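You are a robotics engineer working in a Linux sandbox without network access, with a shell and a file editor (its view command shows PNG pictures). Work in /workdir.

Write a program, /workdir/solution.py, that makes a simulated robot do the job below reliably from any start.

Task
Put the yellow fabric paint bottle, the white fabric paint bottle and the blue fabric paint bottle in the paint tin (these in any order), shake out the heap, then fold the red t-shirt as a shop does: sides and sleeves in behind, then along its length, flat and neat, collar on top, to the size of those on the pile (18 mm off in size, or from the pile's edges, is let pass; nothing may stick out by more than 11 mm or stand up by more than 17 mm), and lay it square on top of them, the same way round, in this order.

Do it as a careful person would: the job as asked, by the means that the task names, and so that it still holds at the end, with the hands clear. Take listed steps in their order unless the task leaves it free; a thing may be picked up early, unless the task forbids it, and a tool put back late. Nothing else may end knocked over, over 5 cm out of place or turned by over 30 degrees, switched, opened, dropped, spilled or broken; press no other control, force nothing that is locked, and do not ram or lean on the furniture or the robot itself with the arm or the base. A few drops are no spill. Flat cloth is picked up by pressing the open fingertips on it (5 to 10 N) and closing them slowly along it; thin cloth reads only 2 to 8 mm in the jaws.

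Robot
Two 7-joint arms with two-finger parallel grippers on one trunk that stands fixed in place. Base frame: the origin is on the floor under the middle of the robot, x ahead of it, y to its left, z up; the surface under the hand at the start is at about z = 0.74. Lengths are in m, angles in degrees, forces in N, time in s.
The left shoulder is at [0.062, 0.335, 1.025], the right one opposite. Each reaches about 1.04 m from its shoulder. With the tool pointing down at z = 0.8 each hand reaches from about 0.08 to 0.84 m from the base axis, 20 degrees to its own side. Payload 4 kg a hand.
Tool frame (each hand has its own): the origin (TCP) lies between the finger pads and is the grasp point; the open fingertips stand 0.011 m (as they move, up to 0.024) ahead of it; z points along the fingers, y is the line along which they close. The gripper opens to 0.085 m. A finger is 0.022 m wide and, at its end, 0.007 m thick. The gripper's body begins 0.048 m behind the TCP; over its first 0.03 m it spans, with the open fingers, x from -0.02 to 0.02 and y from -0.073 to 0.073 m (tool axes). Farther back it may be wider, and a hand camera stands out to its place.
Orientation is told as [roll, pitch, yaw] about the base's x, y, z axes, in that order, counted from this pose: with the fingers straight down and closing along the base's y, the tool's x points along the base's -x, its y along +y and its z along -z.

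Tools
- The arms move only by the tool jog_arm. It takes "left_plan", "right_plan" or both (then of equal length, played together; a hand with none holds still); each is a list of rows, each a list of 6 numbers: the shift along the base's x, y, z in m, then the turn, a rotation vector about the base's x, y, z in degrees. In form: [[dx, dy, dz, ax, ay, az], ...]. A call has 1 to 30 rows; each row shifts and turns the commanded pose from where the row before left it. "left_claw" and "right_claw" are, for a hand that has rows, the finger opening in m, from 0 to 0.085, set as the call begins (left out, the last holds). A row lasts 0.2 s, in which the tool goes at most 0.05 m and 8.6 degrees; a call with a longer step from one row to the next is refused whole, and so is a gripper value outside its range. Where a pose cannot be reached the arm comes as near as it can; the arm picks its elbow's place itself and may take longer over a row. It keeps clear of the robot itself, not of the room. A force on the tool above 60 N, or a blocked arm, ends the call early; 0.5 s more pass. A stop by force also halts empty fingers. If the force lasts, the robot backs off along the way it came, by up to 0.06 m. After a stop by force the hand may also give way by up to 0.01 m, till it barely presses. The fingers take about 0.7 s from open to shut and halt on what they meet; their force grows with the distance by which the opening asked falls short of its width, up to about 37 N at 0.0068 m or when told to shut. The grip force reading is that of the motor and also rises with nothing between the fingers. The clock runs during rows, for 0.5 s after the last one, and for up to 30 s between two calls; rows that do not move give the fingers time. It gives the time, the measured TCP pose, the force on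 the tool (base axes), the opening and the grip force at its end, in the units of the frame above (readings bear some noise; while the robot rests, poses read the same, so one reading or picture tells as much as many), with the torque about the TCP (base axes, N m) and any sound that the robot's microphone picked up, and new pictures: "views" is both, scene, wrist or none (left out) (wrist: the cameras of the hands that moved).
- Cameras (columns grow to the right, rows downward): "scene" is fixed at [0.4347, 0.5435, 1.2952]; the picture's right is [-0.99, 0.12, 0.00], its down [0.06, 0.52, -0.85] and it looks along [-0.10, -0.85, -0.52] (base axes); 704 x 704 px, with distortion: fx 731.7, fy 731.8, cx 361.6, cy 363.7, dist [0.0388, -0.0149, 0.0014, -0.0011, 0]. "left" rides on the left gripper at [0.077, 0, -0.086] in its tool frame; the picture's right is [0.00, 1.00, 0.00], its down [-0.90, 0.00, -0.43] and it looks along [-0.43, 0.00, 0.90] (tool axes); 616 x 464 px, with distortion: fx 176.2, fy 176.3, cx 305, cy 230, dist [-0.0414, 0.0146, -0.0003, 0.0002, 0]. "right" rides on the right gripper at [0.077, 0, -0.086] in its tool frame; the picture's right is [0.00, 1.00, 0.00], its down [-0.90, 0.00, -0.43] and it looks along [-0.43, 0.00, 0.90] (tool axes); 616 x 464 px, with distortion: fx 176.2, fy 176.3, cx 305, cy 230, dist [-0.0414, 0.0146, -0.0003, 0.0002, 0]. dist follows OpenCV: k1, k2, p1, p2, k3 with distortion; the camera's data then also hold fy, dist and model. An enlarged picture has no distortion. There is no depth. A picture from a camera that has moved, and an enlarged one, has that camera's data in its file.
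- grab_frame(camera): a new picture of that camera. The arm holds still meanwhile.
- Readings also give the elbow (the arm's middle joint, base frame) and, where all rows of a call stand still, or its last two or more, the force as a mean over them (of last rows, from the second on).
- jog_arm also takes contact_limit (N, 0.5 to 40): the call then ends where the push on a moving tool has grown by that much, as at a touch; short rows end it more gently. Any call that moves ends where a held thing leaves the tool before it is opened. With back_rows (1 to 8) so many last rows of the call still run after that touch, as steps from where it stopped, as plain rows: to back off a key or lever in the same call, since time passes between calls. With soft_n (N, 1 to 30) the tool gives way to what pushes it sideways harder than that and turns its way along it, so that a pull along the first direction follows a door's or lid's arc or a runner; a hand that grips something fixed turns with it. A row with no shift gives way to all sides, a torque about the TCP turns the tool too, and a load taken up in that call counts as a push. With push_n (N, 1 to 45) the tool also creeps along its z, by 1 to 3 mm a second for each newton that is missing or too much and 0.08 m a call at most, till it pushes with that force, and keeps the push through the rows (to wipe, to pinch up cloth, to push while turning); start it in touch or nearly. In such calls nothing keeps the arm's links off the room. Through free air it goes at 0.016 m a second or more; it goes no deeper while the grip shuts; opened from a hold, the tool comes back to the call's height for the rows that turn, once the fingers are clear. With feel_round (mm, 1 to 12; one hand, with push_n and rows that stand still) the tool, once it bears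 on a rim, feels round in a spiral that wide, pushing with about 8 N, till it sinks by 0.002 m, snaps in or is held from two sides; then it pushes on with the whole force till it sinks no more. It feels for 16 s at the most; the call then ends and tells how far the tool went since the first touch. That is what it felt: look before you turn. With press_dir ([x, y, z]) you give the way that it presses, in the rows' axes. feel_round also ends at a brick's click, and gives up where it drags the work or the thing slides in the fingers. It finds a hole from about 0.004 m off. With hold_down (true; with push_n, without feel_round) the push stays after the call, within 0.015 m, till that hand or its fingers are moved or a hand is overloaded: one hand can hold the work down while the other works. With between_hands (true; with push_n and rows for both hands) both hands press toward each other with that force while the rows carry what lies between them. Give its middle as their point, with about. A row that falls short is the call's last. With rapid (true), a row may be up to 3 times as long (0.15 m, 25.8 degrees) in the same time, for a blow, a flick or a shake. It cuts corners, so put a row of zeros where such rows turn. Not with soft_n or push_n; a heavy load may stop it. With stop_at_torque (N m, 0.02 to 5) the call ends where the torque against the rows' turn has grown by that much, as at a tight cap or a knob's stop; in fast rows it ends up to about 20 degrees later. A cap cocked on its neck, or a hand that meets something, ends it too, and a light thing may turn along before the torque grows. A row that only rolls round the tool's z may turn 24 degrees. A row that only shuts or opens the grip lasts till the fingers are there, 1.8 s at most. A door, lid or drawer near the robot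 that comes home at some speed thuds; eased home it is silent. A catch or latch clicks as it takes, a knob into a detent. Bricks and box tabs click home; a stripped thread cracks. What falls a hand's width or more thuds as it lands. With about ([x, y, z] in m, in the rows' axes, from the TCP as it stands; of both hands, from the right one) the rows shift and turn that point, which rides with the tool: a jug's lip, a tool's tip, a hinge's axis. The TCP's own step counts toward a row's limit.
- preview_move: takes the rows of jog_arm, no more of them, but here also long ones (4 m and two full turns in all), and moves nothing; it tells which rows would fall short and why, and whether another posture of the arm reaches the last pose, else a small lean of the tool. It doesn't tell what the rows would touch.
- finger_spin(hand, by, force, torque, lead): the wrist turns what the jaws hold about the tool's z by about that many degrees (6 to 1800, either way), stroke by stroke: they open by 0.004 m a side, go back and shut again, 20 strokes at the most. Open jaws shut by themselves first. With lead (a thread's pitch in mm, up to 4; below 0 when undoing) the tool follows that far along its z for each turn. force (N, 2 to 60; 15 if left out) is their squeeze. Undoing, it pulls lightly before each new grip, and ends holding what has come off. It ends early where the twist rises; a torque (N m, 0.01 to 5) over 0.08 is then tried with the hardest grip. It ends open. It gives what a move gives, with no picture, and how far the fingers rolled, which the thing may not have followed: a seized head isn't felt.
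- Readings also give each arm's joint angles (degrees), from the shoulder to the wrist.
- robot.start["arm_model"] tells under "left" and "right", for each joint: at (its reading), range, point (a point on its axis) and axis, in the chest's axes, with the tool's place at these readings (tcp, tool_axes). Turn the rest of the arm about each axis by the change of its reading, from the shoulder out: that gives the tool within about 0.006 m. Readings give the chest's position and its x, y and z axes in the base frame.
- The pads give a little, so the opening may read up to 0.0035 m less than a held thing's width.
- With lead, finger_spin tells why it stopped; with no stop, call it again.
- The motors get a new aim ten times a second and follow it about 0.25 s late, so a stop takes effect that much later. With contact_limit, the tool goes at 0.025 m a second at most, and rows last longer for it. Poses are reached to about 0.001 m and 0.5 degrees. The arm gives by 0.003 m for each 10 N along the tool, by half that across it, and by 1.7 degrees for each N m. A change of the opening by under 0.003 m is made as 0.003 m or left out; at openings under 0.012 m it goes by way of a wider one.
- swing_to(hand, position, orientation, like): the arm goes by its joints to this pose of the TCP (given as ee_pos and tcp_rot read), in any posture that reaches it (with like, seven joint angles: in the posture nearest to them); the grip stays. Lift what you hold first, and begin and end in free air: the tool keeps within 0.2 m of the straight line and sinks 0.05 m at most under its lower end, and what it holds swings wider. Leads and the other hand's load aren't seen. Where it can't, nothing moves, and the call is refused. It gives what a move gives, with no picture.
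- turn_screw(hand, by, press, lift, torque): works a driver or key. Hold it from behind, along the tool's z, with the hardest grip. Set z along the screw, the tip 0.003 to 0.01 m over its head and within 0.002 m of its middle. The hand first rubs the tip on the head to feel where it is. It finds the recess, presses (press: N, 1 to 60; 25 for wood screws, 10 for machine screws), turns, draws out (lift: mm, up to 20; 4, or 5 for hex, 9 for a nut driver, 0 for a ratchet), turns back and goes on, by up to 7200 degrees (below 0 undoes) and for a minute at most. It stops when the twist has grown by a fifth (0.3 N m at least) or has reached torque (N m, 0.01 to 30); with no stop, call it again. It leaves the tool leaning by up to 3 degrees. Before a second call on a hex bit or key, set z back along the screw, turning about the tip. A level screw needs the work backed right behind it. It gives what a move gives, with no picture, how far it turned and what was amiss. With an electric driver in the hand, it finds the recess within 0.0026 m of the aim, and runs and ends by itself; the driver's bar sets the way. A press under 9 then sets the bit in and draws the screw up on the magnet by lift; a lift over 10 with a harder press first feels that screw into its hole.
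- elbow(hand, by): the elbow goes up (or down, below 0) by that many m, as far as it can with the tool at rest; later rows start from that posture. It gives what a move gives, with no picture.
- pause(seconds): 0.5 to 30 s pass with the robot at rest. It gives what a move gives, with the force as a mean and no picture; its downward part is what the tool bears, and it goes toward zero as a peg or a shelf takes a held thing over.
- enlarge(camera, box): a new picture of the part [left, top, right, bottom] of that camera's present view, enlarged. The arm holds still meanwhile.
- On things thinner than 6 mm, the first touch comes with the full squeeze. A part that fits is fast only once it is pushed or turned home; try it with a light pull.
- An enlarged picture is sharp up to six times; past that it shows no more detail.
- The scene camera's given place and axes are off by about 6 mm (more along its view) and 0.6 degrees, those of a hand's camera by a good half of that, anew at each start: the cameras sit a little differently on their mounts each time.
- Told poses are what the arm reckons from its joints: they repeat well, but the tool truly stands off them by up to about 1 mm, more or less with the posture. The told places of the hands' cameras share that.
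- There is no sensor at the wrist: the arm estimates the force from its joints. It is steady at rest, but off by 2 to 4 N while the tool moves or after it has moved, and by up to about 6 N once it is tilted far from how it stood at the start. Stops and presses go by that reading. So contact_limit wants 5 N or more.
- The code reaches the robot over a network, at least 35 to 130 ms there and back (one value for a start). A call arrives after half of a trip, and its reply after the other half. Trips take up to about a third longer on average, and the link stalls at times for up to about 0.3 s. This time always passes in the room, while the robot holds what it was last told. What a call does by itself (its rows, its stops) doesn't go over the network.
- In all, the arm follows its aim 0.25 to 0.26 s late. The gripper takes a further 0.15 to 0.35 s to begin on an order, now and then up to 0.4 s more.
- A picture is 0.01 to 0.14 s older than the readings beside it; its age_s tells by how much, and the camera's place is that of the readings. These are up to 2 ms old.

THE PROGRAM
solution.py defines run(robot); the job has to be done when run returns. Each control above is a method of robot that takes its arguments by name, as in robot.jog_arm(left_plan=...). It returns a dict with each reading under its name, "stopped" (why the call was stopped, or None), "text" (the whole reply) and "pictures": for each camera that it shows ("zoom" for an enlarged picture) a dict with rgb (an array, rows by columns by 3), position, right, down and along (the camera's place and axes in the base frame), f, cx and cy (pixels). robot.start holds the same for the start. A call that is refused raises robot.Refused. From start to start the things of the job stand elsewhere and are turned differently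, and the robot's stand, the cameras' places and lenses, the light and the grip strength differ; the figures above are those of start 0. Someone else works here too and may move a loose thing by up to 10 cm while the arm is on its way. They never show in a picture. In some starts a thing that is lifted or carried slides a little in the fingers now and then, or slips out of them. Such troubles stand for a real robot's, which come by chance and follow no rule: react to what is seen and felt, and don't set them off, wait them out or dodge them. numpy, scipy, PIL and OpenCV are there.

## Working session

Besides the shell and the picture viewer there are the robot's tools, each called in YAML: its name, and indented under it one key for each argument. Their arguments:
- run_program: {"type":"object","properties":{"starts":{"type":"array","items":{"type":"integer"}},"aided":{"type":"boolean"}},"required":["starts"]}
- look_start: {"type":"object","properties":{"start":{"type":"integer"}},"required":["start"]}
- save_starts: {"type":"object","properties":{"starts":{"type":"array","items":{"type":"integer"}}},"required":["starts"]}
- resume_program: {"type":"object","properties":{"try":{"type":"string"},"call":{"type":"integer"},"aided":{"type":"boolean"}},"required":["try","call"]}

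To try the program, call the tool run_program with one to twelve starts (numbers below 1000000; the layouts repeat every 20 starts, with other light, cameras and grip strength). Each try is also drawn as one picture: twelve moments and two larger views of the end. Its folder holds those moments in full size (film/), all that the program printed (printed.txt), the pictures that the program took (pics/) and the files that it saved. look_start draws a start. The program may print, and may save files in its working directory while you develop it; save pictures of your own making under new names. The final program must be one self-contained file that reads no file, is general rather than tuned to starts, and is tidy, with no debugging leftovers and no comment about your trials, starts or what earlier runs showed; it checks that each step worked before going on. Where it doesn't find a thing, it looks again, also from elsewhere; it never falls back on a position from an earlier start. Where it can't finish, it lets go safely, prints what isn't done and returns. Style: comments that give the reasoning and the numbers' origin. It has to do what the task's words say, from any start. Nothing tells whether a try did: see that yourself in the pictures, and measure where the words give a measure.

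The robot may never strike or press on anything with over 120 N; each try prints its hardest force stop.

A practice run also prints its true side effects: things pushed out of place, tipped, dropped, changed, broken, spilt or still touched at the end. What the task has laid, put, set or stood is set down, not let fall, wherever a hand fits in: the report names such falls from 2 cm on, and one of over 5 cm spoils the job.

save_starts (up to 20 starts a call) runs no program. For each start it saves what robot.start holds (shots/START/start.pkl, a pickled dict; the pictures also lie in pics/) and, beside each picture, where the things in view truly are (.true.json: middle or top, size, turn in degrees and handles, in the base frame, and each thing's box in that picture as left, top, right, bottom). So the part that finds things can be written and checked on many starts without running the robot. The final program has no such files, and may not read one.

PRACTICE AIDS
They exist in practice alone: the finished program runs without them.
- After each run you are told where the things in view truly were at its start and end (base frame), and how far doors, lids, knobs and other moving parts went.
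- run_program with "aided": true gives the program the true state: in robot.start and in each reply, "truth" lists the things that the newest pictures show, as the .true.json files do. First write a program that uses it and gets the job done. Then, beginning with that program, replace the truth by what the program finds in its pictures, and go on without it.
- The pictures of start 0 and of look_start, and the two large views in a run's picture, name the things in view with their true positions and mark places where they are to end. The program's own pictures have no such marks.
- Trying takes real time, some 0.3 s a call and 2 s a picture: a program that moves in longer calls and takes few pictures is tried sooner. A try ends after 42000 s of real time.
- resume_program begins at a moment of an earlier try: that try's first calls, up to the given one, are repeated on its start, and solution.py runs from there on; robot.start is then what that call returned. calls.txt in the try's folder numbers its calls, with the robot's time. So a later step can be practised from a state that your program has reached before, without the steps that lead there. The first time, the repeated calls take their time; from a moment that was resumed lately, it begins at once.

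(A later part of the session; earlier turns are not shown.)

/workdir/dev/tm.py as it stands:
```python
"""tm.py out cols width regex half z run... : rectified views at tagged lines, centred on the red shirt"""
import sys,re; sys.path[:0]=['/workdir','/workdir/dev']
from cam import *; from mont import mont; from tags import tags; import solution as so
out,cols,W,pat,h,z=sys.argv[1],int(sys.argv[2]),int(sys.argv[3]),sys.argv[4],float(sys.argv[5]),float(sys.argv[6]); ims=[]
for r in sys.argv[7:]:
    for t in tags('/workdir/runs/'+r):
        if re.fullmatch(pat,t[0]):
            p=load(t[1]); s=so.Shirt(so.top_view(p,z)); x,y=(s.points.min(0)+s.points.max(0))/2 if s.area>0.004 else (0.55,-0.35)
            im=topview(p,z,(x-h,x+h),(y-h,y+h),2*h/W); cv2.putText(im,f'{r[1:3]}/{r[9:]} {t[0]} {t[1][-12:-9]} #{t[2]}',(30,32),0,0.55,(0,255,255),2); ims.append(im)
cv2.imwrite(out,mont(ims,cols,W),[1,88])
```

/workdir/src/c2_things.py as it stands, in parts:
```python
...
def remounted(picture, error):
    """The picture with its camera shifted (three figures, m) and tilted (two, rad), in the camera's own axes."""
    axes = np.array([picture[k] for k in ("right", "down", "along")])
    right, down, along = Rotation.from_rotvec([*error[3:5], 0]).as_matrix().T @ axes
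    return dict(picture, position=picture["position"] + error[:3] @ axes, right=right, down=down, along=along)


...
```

```bash
cd /workdir; for s in 60 62 64 67 71 75; do echo == $s; grep -E "STATE|OP|tail|FOLD|PACKET|LAID|SLIP|UNTIDY|STEREO" runs/015_start$s/log.txt | cut -c1-250 | sed 's/STEREO \([a-z]*\).*\(.top_z.: [0-9.]*\).*/STEREO \1 \2/'; grep real= runs/015_start$s/log.txt | tail -1 | cut -c1-50; done; python3 dev/tm.py v/a.jpg 6 320 STATE 0.33 0.745 015_start60 015_start62 015_start64 015_start67 015_start71 015_start75
```

```text
== 60
STATE 0.028 [ 0.312 -0.049] -86.1     0.00 0.00 0.04 [[0.0, 0.0, 0.165, 0.25, 0.191], [0.0, 0.0, 0.099, 0.046, 0.095]]
OP heap
tail [ 0.666 -0.24 ] 0.408
STATE 0.117 [ 0.777 -0.23 ] -132.0  YOKE   0.14 0.18 0.89 [[-0.056, 0.002, 0.089, 0.209, 0.158], [-0.128, -0.157, -0.171, -0.257, -0.205]]
OP cuffs {'left': ([ 0.36054369, -0.32009709]), 'right': ([ 0.69412732, -0.61124138])}
STATE 0.123 [ 0.353 -0.425] 4.0 HEM    0.93 0.97 0.00 [[0.167, 0.177, 0.178, 0.243, 0.0], [-0.17, -0.174, -0.175, -0.226, 0.0]]
OP hem {'left': ([ 0.3452, -0.2684]), 'right': ([ 0.3824, -0.5888])}
STATE 0.166 [ 0.285 -0.392] 14.9 HEM YOKE UP  0.97 1.00 1.00 [[0.171, 0.174, 0.174, 0.203, 0.197], [-0.169, -0.171, -0.179, -0.226, -0.188]]
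OP right cuff
tail [ 0.553 -0.18 ] 0.451
STATE 0.086 [ 0.814 -0.182] -120.0  YOKE UP  0.00 0.08 0.84 [[-0.106, -0.048, 0.009, 0.053, 0.109], [-0.13, -0.126, -0.18, -0.261, -0.208]]
OP cuffs {'left': ([ 0.42907418, -0.3515727 ]), 'right': ([ 0.69454737, -0.60628421])}
STATE 0.118 [ 0.358 -0.447] 9.8 HEM    0.95 0.67 0.00 [[0.159, 0.16, 0.154, 0.191, 0.0], [-0.168, -0.174, -0.17, -0.204, 0.0]]
OP hem {'left': ([ 0.3312, -0.2904]), 'right': ([ 0.38633333, -0.60433333])}
STATE 0.158 [ 0.288 -0.393] 13.1 HEM YOKE  FLAT 0.98 0.99 1.00 [[0.167, 0.17, 0.174, 0.209, 0.194], [-0.166, -0.171, -0.171, -0.174, -0.18]]
FOLD 0.128 [ 0.283 -0.384] 12.7  YOKE   0.78 0.49 0.86 [[0.102, 0.11, 0.11, 0.107, 0.106], [-0.171, -0.173, -0.173, -0.177, -0.182]]
FOLD 0.104 [ 0.283 -0.384] 12.7  YOKE   0.76 0.12 0.70 [[0.1, 0.109, 0.108, 0.102, 0.103], [-0.169, -0.14, -0.114, -0.099, -0.098]]
FOLD 0.091 [ 0.278 -0.389] 12.9  YOKE   0.50 0.00 0.70 [[0.095, 0.106, 0.108, 0.105, 0.105], [-0.081, -0.086, -0.091, -0.095, -0.099]]
PACKET [ 0.403 -0.359] 11.9 [0.231 0.219] [0.004 0.006 0.001 0.002] []
STEREO packet 'top_z': 0.793
PACKET [ 0.403 -0.359] 12.0 [0.231 0.219] [0.003 0.006 0.001 0.003] []
PACKET [ 0.701 -0.28 ] 9.6 [0.238 0.214] [0.002 0.001 0.001 0.001] []
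LAID [-0.002  0.01 ] -3.8 [-0.123 -0.102] [0.118 0.12 ] []
STEREO laid 'top_z': 0.826
STEREO home 'top_z': 0.826
239 jog_a t=460.9 real=7599 {'left_claw': 0.085, '
== 62
STATE 0.029 [ 0.654 -0.641] 98.0     0.00 0.00 0.04 [[0.0, 0.0, 0.164, 0.257, 0.183], [0.0, 0.0, 0.1, 0.044, 0.096]]
OP heap
tail [ 0.558 -0.183] 0.447
STATE 0.116 [ 0.365 -0.389] -0.6 HEM    0.98 1.00 0.00 [[0.17, 0.173, 0.172, 0.263, 0.0], [-0.162, -0.171, -0.174, -0.253, 0.0]]
OP hem {'left': ([ 0.3744, -0.2212]), 'right': ([ 0.365, -0.549])}
STATE 0.165 [ 0.288 -0.39 ] 14.2 HEM YOKE UP  0.97 1.00 1.00 [[0.168, 0.171, 0.174, 0.217, 0.201], [-0.168, -0.17, -0.174, -0.204, -0.193]]
OP right cuff
tail [ 0.534 -0.249] 0.384
STATE 0.097 [ 0.768 -0.236] -127.0  YOKE UP  0.09 0.12 0.64 [[-0.061, -0.028, 0.039, 0.115, 0.117], [-0.106, -0.149, -0.173, -0.256, -0.209]]
OP cuffs {'left': ([ 0.36426269, -0.36089552]), 'right': ([ 0.67281818, -0.61286096])}
STATE 0.113 [ 0.359 -0.444] 7.8 HEM    0.91 0.15 0.00 [[0.157, 0.157, 0.156, 0.206, 0.0], [-0.157, -0.156, -0.163, -0.207, 0.0]]
OP hem {'left': ([ 0.3392, -0.2984]), 'right': ([ 0.379, -0.589])}
STATE 0.153 [ 0.292 -0.394] 16.7 HEM YOKE   0.91 0.50 1.00 [[0.165, 0.171, 0.175, 0.204, 0.192], [-0.147, -0.151, -0.158, -0.173, -0.19]]
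OP hem {'left': ([ 0.2452, -0.2404]), 'right': ([ 0.3244, -0.5308])}
STATE 0.155 [ 0.283 -0.384] 16.0 HEM YOKE   0.95 0.76 1.00 [[0.155, 0.16, 0.166, 0.194, 0.191], [-0.167, -0.168, -0.169, -0.181, -0.197]]
OP hem {'left': ([ 0.2352, -0.2424]), 'right': ([ 0.323, -0.549])}
STATE 0.158 [ 0.284 -0.394] 18.0 HEM YOKE  FLAT 0.97 0.99 1.00 [[0.17, 0.17, 0.172, 0.198, 0.199], [-0.158, -0.166, -0.166, -0.183, -0.197]]
FOLD 0.127 [ 0.278 -0.377] 16.6  YOKE   0.76 0.50 0.86 [[0.087, 0.1, 0.102, 0.103, 0.104], [-0.169, -0.174, -0.173, -0.184, -0.199]]
FOLD 0.101 [ 0.281 -0.373] 15.2  YOKE   0.69 0.15 0.70 [[0.083, 0.095, 0.097, 0.097, 0.098], [-0.179, -0.138, -0.113, -0.106, -0.104]]
FOLD 0.096 [ 0.282 -0.379] 15.7  YOKE   0.53 0.00 0.68 [[0.084, 0.098, 0.101, 0.1, 0.101], [-0.109, -0.111, -0.111, -0.104, -0.102]]
SLIPPED
FOLD 0.096 [ 0.287 -0.377] 14.5  YOKE   0.55 0.00 0.68 [[0.086, 0.1, 0.105, 0.106, 0.107], [-0.11, -0.111, -0.109, -0.101, -0.096]]
SLIPPED
FOLD 0.096 [ 0.296 -0.376] 14.7  YOKE   0.57 0.00 0.68 [[0.088, 0.102, 0.106, 0.105, 0.105], [-0.108, -0.109, -0.109, -0.101, -0.096]]
SLIPPED
FOLD 0.096 [ 0.306 -0.379] 15.2  YOKE   0.57 0.00 0.68 [[0.089, 0.102, 0.106, 0.105, 0.105], [-0.108, -0.109, -0.108, -0.102, -0.096]]
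UNTIDY
STATE 0.096 [ 0.334 -0.457] 19.2     0.57 0.50 0.34 [[0.17, 0.176, 0.174, 0.166, 0.161], [-0.028, -0.035, -0.041, -0.041, -0.041]]
OP ends {'left': ([ 0.72594529, -0.20057143]), 'right': ([ 0.30056757, -0.30812838])}
STATE 0.113 [ 0.493 -0.592] 117.4  YOKE   0.22 0.12 0.66 [[0.012, 0.133, 0.075, 0.037, 0.075], [-0.124, -0.151, -0.171, -0.256, -0.212]]
OP cuffs {'left': ([ 0.55755836, -0.17586751]), 'right': ([ 0.26378313, -0.27409157])}
STATE 0.109 [ 0.338 -0.381] 6.7 HEM  UP  0.62 0.32 0.00 [[0.147, 0.137, 0.119, 0.14, 0.0], [-0.163, -0.174, -0.198, -0.239, 0.0]]
OP right cuff
tail [ 0.538 -0.181] 0.448
STATE 0.116 [ 0.807 -0.258] -139.3  YOKE UP  0.00 0.12 1.00 [[-0.133, -0.004, 0.094, 0.217, 0.194], [-0.172, -0.144, -0.164, -0.258, -0.202]]
OP cuffs {'left': ([ 0.38967284, -0.29114815]), 'right': ([ 0.67773995, -0.631513  ])}
STATE 0.130 [ 0.339 -0.419] 0.6 HEM    1.00 1.00 0.00 [[0.173, 0.178, 0.181, 0.252, 0.0], [-0.175, -0.174, -0.173, -0.214, 0.0]]
STEREO home 'top_z': 0.786
287 jog_a t=609.1 real=9357 {'left_claw': 0.085, '
== 64
STATE 0.030 [ 0.656 -0.638] 98.3     0.00 0.00 0.04 [[0.0, 0.0, 0.165, 0.258, 0.181], [0.0, 0.0, 0.101, 0.043, 0.094]]
OP heap
tail [ 0.616 -0.183] 0.451
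STATE 0.123 [ 0.362 -0.39 ] 1.1 HEM    0.95 0.96 0.00 [[0.167, 0.174, 0.174, 0.244, 0.0], [-0.159, -0.172, -0.174, -0.244, 0.0]]
OP hem {'left': ([ 0.359, -0.227]), 'right': ([ 0.369, -0.547])}
STATE 0.166 [ 0.289 -0.391] 15.2 HEM YOKE UP  0.97 1.00 1.00 [[0.169, 0.171, 0.172, 0.213, 0.209], [-0.167, -0.168, -0.174, -0.199, -0.204]]
OP right cuff
tail [ 0.633 -0.227] 0.413
STATE 0.084 [ 0.798 -0.197] -124.0   UP  0.00 0.11 0.41 [[-0.085, -0.027, 0.018, 0.057, 0.15], [-0.119, -0.156, -0.169, -0.256, -0.212]]
OP ends {'left': ([ 0.68613924, -0.17617722]), 'right': ([ 0.39708517, -0.34460568])}
STATE 0.130 [ 0.315 -0.122] -50.5  YOKE UP  0.00 0.04 1.00 [[-0.077, 0.069, 0.148, 0.234, 0.211], [-0.125, -0.134, -0.168, -0.256, -0.207]]
OP right cuff
tail [ 0.693 -0.208] 0.447
STATE 0.116 [ 0.786 -0.217] -136.6  YOKE UP  0.00 0.18 1.00 [[-0.089, -0.01, 0.08, 0.178, 0.201], [-0.132, -0.156, -0.173, -0.258, -0.206]]
OP cuffs {'left': ([ 0.36268852, -0.27055082]), 'right': ([ 0.68729932, -0.62312245])}
STATE 0.130 [ 0.329 -0.386] -1.3 HEM    0.97 0.99 0.00 [[0.163, 0.177, 0.177, 0.247, 0.0], [-0.172, -0.176, -0.175, -0.231, 0.0]]
OP hem {'left': ([ 0.3424, -0.2292]), 'right': ([ 0.3252, -0.5516])}
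STATE 0.167 [ 0.282 -0.383] 16.8 HEM YOKE  FLAT 0.98 1.00 1.00 [[0.168, 0.173, 0.175, 0.206, 0.207], [-0.174, -0.173, -0.172, -0.211, -0.207]]
FOLD 0.134 [ 0.279 -0.375] 16.8  YOKE   0.59 0.50 0.86 [[0.099, 0.105, 0.109, 0.107, 0.108], [-0.174, -0.173, -0.17, -0.214, -0.206]]
FOLD 0.102 [ 0.278 -0.371] 17.0  YOKE   0.53 0.10 0.70 [[0.093, 0.1, 0.103, 0.101, 0.102], [-0.171, -0.132, -0.107, -0.103, -0.106]]
FOLD 0.096 [ 0.276 -0.375] 16.8  YOKE   0.50 0.00 0.71 [[0.097, 0.104, 0.108, 0.105, 0.104], [-0.1, -0.096, -0.096, -0.099, -0.105]]
PACKET [ 0.389 -0.334] 16.0 [0.241 0.211] [0.001 0.001 0.008 0.004] []
STEREO packet 'top_z': 0.783
PACKET [ 0.39  -0.334] 16.1 [0.239 0.212] [0.001 0.    0.006 0.004] []
PACKET [ 0.687 -0.25 ] 17.2 [0.238 0.218] [0.001 0.003 0.007 0.001] []
LAID [-0.004 -0.   ] 1.0 [-0.12 -0.11] [0.115 0.107] []
STEREO laid 'top_z': 0.821
STEREO home 'top_z': 0.821
256 jog_a t=494.6 real=7956 {'left_claw': 0.085, '
== 67
STATE 0.029 [ 0.772 -0.105] -163.8     0.00 0.00 0.21 [[0.0, 0.0, 0.0, 0.245, 0.23], [0.0, 0.0, 0.0, 0.055, 0.042]]
OP heap
tail [ 0.641 -0.293] 0.354
tail [ 0.64  -0.181] 0.457
tail [ 0.623 -0.227] 0.412
STATE 0.079 [ 0.867 -0.246] -153.4     0.00 0.14 0.45 [[0.0, -0.058, 0.109, 0.272, 0.205], [0.0, -0.175, -0.11, -0.062, -0.03]]
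OP ends {'left': ([ 0.68425564, -0.16265664]), 'right': ([ 0.4690785 , -0.47837543])}
STATE 0.130 [ 0.526 -0.568] 120.0     0.34 0.56 0.30 [[0.03, 0.174, 0.134, 0.082, 0.076], [-0.153, -0.173, -0.179, -0.238, -0.205]]
OP heap
tail [ 0.628 -0.243] 0.396
tail [ 0.621 -0.261] 0.379
tail [ 0.66  -0.215] 0.432
STATE 0.075 [ 0.878 -0.556] 160.0  YOKE   0.00 0.19 0.57 [[0.0, 0.0, 0.163, 0.106, 0.067], [0.0, 0.0, 0.003, -0.311, -0.197]]
OP cuffs {'left': ([ 0.68074463, -0.17581862]), 'right': ([ 0.56936196, -0.55044581])}
STATE 0.058 [ 0.938 -0.544] 160.0     0.00 0.00 0.07 [[0.0, 0.0, 0.158, 0.248, 0.214], [0.0, 0.0, 0.112, -0.071, -0.21]]
OP heap
tail [ 0.603 -0.208] 0.426
STATE 0.114 [ 0.8   -0.568] 140.0  YOKE UP  0.00 0.38 1.00 [[0.147, 0.172, 0.178, 0.257, 0.211], [0.095, 0.053, -0.064, -0.239, -0.199]]
OP cuffs {'left': ([ 0.68307692, -0.17256805]), 'right': ([ 0.37119064, -0.53777926])}
STATE 0.133 [ 0.347 -0.413] 4.0 HEM    0.98 0.99 0.00 [[0.169, 0.177, 0.18, 0.235, 0.0], [-0.174, -0.176, -0.175, -0.259, 0.0]]
OP hem {'left': ([ 0.341, -0.249]), 'right': ([ 0.353, -0.579])}
STATE 0.172 [ 0.296 -0.387] 18.8 HEM YOKE  FLAT 0.43 1.00 1.00 [[0.175, 0.176, 0.174, 0.199, 0.198], [-0.174, -0.176, -0.179, -0.229, -0.203]]
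FOLD 0.142 [ 0.29  -0.381] 18.7  YOKE   0.02 0.50 0.91 [[0.108, 0.11, 0.113, 0.115, 0.119], [-0.172, -0.174, -0.177, -0.23, -0.198]]
FOLD 0.104 [ 0.287 -0.367] 16.8  YOKE   0.34 0.14 0.71 [[0.094, 0.099, 0.105, 0.11, 0.118], [-0.18, -0.128, -0.104, -0.095, -0.091]]
FOLD 0.099 [ 0.286 -0.365] 16.6  YOKE   0.02 0.00 0.71 [[0.093, 0.099, 0.105, 0.11, 0.117], [-0.104, -0.108, -0.105, -0.097, -0.092]]
PACKET [ 0.396 -0.336] 17.7 [0.24  0.217] [0.    0.003 0.005 0.001] []
STEREO packet 'top_z': 0.775
PACKET [ 0.395 -0.335] 17.7 [0.241 0.217] [0.001 0.003 0.006 0.001] []
PACKET [ 0.692 -0.233] 18.3 [0.251 0.227] [0.003 0.005 0.005 0.003] []
LAID [-0.003  0.003] -0.7 [-0.129 -0.109] [0.121 0.116] []
STEREO laid 'top_z': 0.822
STEREO home 'top_z': 0.822
302 jog_a t=610.8 real=10704 {'left_claw': 0.085, 
== 71
SLIPPED
SLIPPED
SLIPPED
STATE 0.028 [ 0.481 -0.006] -116.0     0.00 0.00 0.04 [[0.0, 0.0, 0.15, 0.254, 0.21], [0.0, 0.0, 0.134, 0.026, 0.15]]
OP heap
tail [ 0.632 -0.259] 0.383
tail [ 0.545 -0.204] 0.428
tail [ 0.603 -0.251] 0.385
STATE 0.063 [ 0.832 -0.218] -120.0   UP  0.00 0.19 0.48 [[0.0, -0.079, -0.057, -0.007, 0.093], [0.0, -0.165, -0.151, -0.256, -0.213]]
OP ends {'left': ([ 0.68002941, -0.19371765]), 'right': ([ 0.44485437, -0.38927508])}
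STATE 0.136 [ 0.357 -0.112] -57.3  YOKE UP  0.00 0.17 1.00 [[-0.136, 0.084, 0.138, 0.246, 0.201], [-0.144, -0.146, -0.167, -0.255, -0.207]]
OP right cuff
tail [ 0.678 -0.17 ] 0.478
STATE 0.111 [ 0.806 -0.248] -140.0  YOKE UP  0.05 0.44 1.00 [[-0.12, -0.047, 0.057, 0.223, 0.197], [-0.17, -0.17, -0.172, -0.257, -0.208]]
OP cuffs {'left': ([ 0.38057525, -0.27698997]), 'right': ([ 0.66816244, -0.63957868])}
STATE 0.132 [ 0.334 -0.402] 0.0 HEM    0.98 0.99 0.00 [[0.172, 0.176, 0.178, 0.248, 0.0], [-0.182, -0.178, -0.176, -0.218, 0.0]]
OP hem {'left': ([ 0.3364, -0.2372]), 'right': ([ 0.345, -0.581])}
STATE 0.170 [ 0.283 -0.384] 16.0 HEM YOKE  FLAT 1.00 1.00 1.00 [[0.177, 0.177, 0.177, 0.21, 0.191], [-0.178, -0.176, -0.176, -0.215, -0.209]]
FOLD 0.138 [ 0.281 -0.378] 15.3  YOKE   0.60 0.50 0.88 [[0.111, 0.114, 0.115, 0.113, 0.112], [-0.174, -0.173, -0.173, -0.215, -0.206]]
FOLD 0.101 [ 0.277 -0.365] 12.7  YOKE   0.53 0.10 0.68 [[0.097, 0.103, 0.106, 0.106, 0.108], [-0.159, -0.122, -0.102, -0.092, -0.089]]
FOLD 0.094 [ 0.279 -0.374] 14.1  YOKE   0.40 0.00 0.70 [[0.09, 0.1, 0.107, 0.109, 0.109], [-0.112, -0.092, -0.091, -0.092, -0.093]]
SLIPPED
FOLD 0.096 [ 0.288 -0.386] 16.0  YOKE   0.57 0.00 0.66 [[0.109, 0.113, 0.114, 0.109, 0.104], [-0.122, -0.099, -0.093, -0.092, -0.096]]
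SLIPPED
FOLD 0.099 [ 0.296 -0.399] 17.8  YOKE   0.62 0.00 0.68 [[0.123, 0.123, 0.118, 0.109, 0.103], [-0.126, -0.097, -0.092, -0.092, -0.097]]
PACKET [ 0.409 -0.361] 24.6 [0.248 0.257] [0.004 0.018 0.006 0.005] ["is not of the pile's size", 'has a part that sticks out']
STEREO packet 'top_z': 0.787
PACKET [ 0.409 -0.361] 24.7 [0.249 0.257] [0.004 0.018 0.006 0.006] ["is not of the pile's size", 'has a part that sticks out']
PACKET [ 0.701 -0.23 ] 26.2 [0.253 0.24 ] [0.002 0.013 0.003 0.005] ["is not of the pile's size", 'has a part that sticks out']
LAID [-0.001 -0.003] 1.3 [-0.124 -0.124] [0.124 0.115] ["is not of the pile's size", 'has a part that sticks out', 'is not square on the pile']
STEREO laid 'top_z': 0.825
STEREO home 'top_z': 0.825
349 jog_a t=669.2 real=8859 {'left_claw': 0.085, '
== 75
STATE 0.030 [ 0.303 -0.055] -84.0     0.00 0.00 0.05 [[0.0, 0.0, 0.164, 0.247, 0.193], [0.0, 0.0, 0.096, 0.042, 0.088]]
OP heap
tail [ 0.677 -0.236] 0.417
STATE 0.116 [ 0.766 -0.224] -129.7  YOKE   0.16 0.04 0.80 [[-0.049, 0.018, 0.091, 0.163, 0.156], [-0.121, -0.145, -0.166, -0.255, -0.205]]
OP cuffs {'left': ([ 0.35592466, -0.32781507]), 'right': ([ 0.68906977, -0.62722481])}
STATE 0.125 [ 0.353 -0.425] 4.0 HEM    0.93 0.97 0.00 [[0.169, 0.175, 0.178, 0.239, 0.0], [-0.172, -0.176, -0.177, -0.23, 0.0]]
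OP hem {'left': ([ 0.339, -0.269]), 'right': ([ 0.3724, -0.5808])}
STATE 0.174 [ 0.29 -0.39] 13.9 HEM YOKE UP  0.10 1.00 1.00 [[0.174, 0.177, 0.178, 0.229, 0.203], [-0.174, -0.175, -0.176, -0.199, -0.198]]
OP right cuff
tail [ 0.584 -0.226] 0.408
STATE 0.120 [ 0.755 -0.213] -124.0  YOKE UP  0.22 0.15 0.98 [[-0.026, 0.035, 0.089, 0.156, 0.169], [-0.126, -0.153, -0.169, -0.259, -0.208]]
OP cuffs {'left': ([ 0.35888116, -0.35703768]), 'right': ([ 0.6939557 , -0.62006329])}
STATE 0.136 [ 0.32  -0.398] -1.3 HEM    0.97 1.00 0.00 [[0.167, 0.177, 0.175, 0.235, 0.0], [-0.171, -0.177, -0.175, -0.211, 0.0]]
OP hem {'left': ([ 0.3264, -0.2412]), 'right': ([ 0.3152, -0.5636])}
STATE 0.173 [ 0.295 -0.378] 16.0 HEM YOKE  FLAT 0.48 1.00 1.00 [[0.174, 0.177, 0.181, 0.224, 0.203], [-0.175, -0.177, -0.177, -0.199, -0.203]]
FOLD 0.136 [ 0.292 -0.374] 16.2  YOKE   0.52 0.50 0.86 [[0.109, 0.113, 0.109, 0.109, 0.107], [-0.172, -0.174, -0.174, -0.198, -0.202]]
FOLD 0.105 [ 0.292 -0.374] 16.2  YOKE   0.52 0.07 0.68 [[0.109, 0.112, 0.106, 0.104, 0.102], [-0.168, -0.121, -0.106, -0.1, -0.101]]
FOLD 0.097 [ 0.292 -0.374] 16.2  YOKE   0.03 0.00 0.70 [[0.109, 0.111, 0.106, 0.104, 0.101], [-0.09, -0.091, -0.097, -0.102, -0.105]]
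SLIPPED
FOLD 0.100 [ 0.292 -0.374] 16.2     0.59 0.00 0.55 [[0.103, 0.109, 0.103, 0.1, 0.096], [-0.1, -0.109, -0.109, -0.107, -0.108]]
SLIPPED
FOLD 0.099 [ 0.298 -0.374] 17.0     0.59 0.00 0.29 [[0.102, 0.106, 0.099, 0.094, 0.089], [-0.102, -0.112, -0.114, -0.114, -0.117]]
SLIPPED
FOLD 0.099 [ 0.308 -0.371] 16.7     0.59 0.00 0.25 [[0.099, 0.104, 0.097, 0.092, 0.085], [-0.105, -0.115, -0.116, -0.115, -0.118]]
UNTIDY
STATE 0.099 [ 0.7   -0.154] -125.4     0.22 0.24 0.11 [[0.1, 0.175, 0.099, 0.021, -0.046], [-0.015, -0.094, -0.186, -0.257, -0.203]]
OP heap
tail [ 0.6   -0.205] 0.428
STATE 0.051 [ 0.998 -0.419] -179.0     0.00 0.00 0.46 [[0.0, 0.0, 0.0, 0.203, 0.162], [0.0, 0.0, 0.0, -0.267, -0.226]]
OP heap
tail [ 0.633 -0.277] 0.367
tail [ 0.574 -0.218] 0.414
tail [ 0.73  -0.229] 0.441
STATE 0.066 [ 0.775 -0.577] 140.5   UP  0.14 0.00 0.43 [[0.121, 0.095, 0.054, 0.029, 0.003], [0.056, 0.005, -0.083, -0.265, -0.205]]
STEREO home 'top_z': 0.805
284 jog_a t=599.6 real=9545 {'left_claw': 0.085, '
```

View /workdir/v/a.jpg

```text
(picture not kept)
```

```bash
cd /workdir; cat dev/hm.py; sed -i 's/error\[3:5\]/error[3:5]/' src/c2_things.py; python3 dev/tm.py v/a.jpg 4 470 'FOLD' 0.28 0.745 015_start60 015_start64 015_start67 015_start75; python3 dev/x5.py v/b.jpg 560 015_start60 015_start64 015_start67; python3 dev/hm.py v/c.jpg 'STEREO-(packet|laid)' 015_start60 015_start64 015_start67
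```

```text
"""hm.py out regex run... : height maps of the red shirt from the stereo pairs"""
import sys,re; sys.path[:0]=['/workdir','/workdir/dev']
from cam import *; from mont import mont; from tags import tags; import solution as so
def height(f1,f2,mount,lo,hi,h=0.15,res=0.001):
    p,q=(so.remounted(load(f),mount) for f in(f1,f2)); mid=(lo+hi)/2
    s=so.Shirt(so.top_view(q,mid)); x,y=(s.points.min(0)+s.points.max(0))/2; box=((x-h,x+h),(y-h,y+h))
    zs=np.arange(lo,hi,0.001); C=[]
    def hp(im):
        g=im.astype(np.float32)[...,2]; g=cv2.GaussianBlur(g,(0,0),0.7)-cv2.GaussianBlur(g,(0,0),4); return g/np.sqrt(cv2.GaussianBlur(g*g,(0,0),4)+.5)
    for z in zs: C.append(cv2.GaussianBlur(hp(topview(p,z,*box,res,False))*hp(topview(q,z,*box,res,False)),(0,0),6))
    C=np.array(C); Z=zs[C.argmax(0)]; Z=cv2.medianBlur(Z.astype(np.float32),5)
    im=topview(q,mid,*box,res,False); m=so.grown(so.largest_patch(so.closed(so.is_red(im[...,::-1]),2))[0],0); m=~so.grown(~m,6)
    return Z,m,im
if __name__=='__main__':
    ims=[]
    for r in sys.argv[3:]:
        d='/workdir/runs/'+r; mt=np.array(re.search(r'mount \[(.*)\]',open(d+'/log.txt').read())[1].split(),float); mt[2]=0
        for t in tags(d):
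            if re.fullmatch(sys.argv[2],t[0]):
                base=0.74 if 'packet' in t[0] else 0.787
                Z,m,im=height(t[3],t[1],mt,base-0.004,base+0.046); H=(Z-base)*1000
                print(r,t[0],np.percentile(H[m],[5,25,50,75,90,99]).round(),re.search(r"top_z': (\S+),",t[4]) and round(float(re.search(r"top_z': (\S+),",t[4])[1])-base,3))
                c=cv2.applyColorMap(np.clip(H*255/45,0,255).astype(np.uint8),cv2.COLORMAP_TURBO); c[~m]=im[~m]; cv2.putText(c,r[9:]+t[0][6:],(5,15),0,0.5,(255,255,255),1); ims.append(c)
    cv2.imwrite(sys.argv[1],mont(ims,4,400))
015_start60 STEREO-packet [13. 20. 26. 33. 37. 46.] 0.053
015_start60 STEREO-laid [ 8. 14. 19. 24. 29. 33.] 0.039
015_start64 STEREO-packet [14. 21. 26. 30. 34. 43.] 0.043
015_start64 STEREO-laid [-2.  5.  9. 14. 16. 19.] 0.034
015_start67 STEREO-packet [12. 19. 23. 27. 29. 33.] 0.035
015_start67 STEREO-laid [ 6. 15. 18. 21. 24. 29.] 0.035
```

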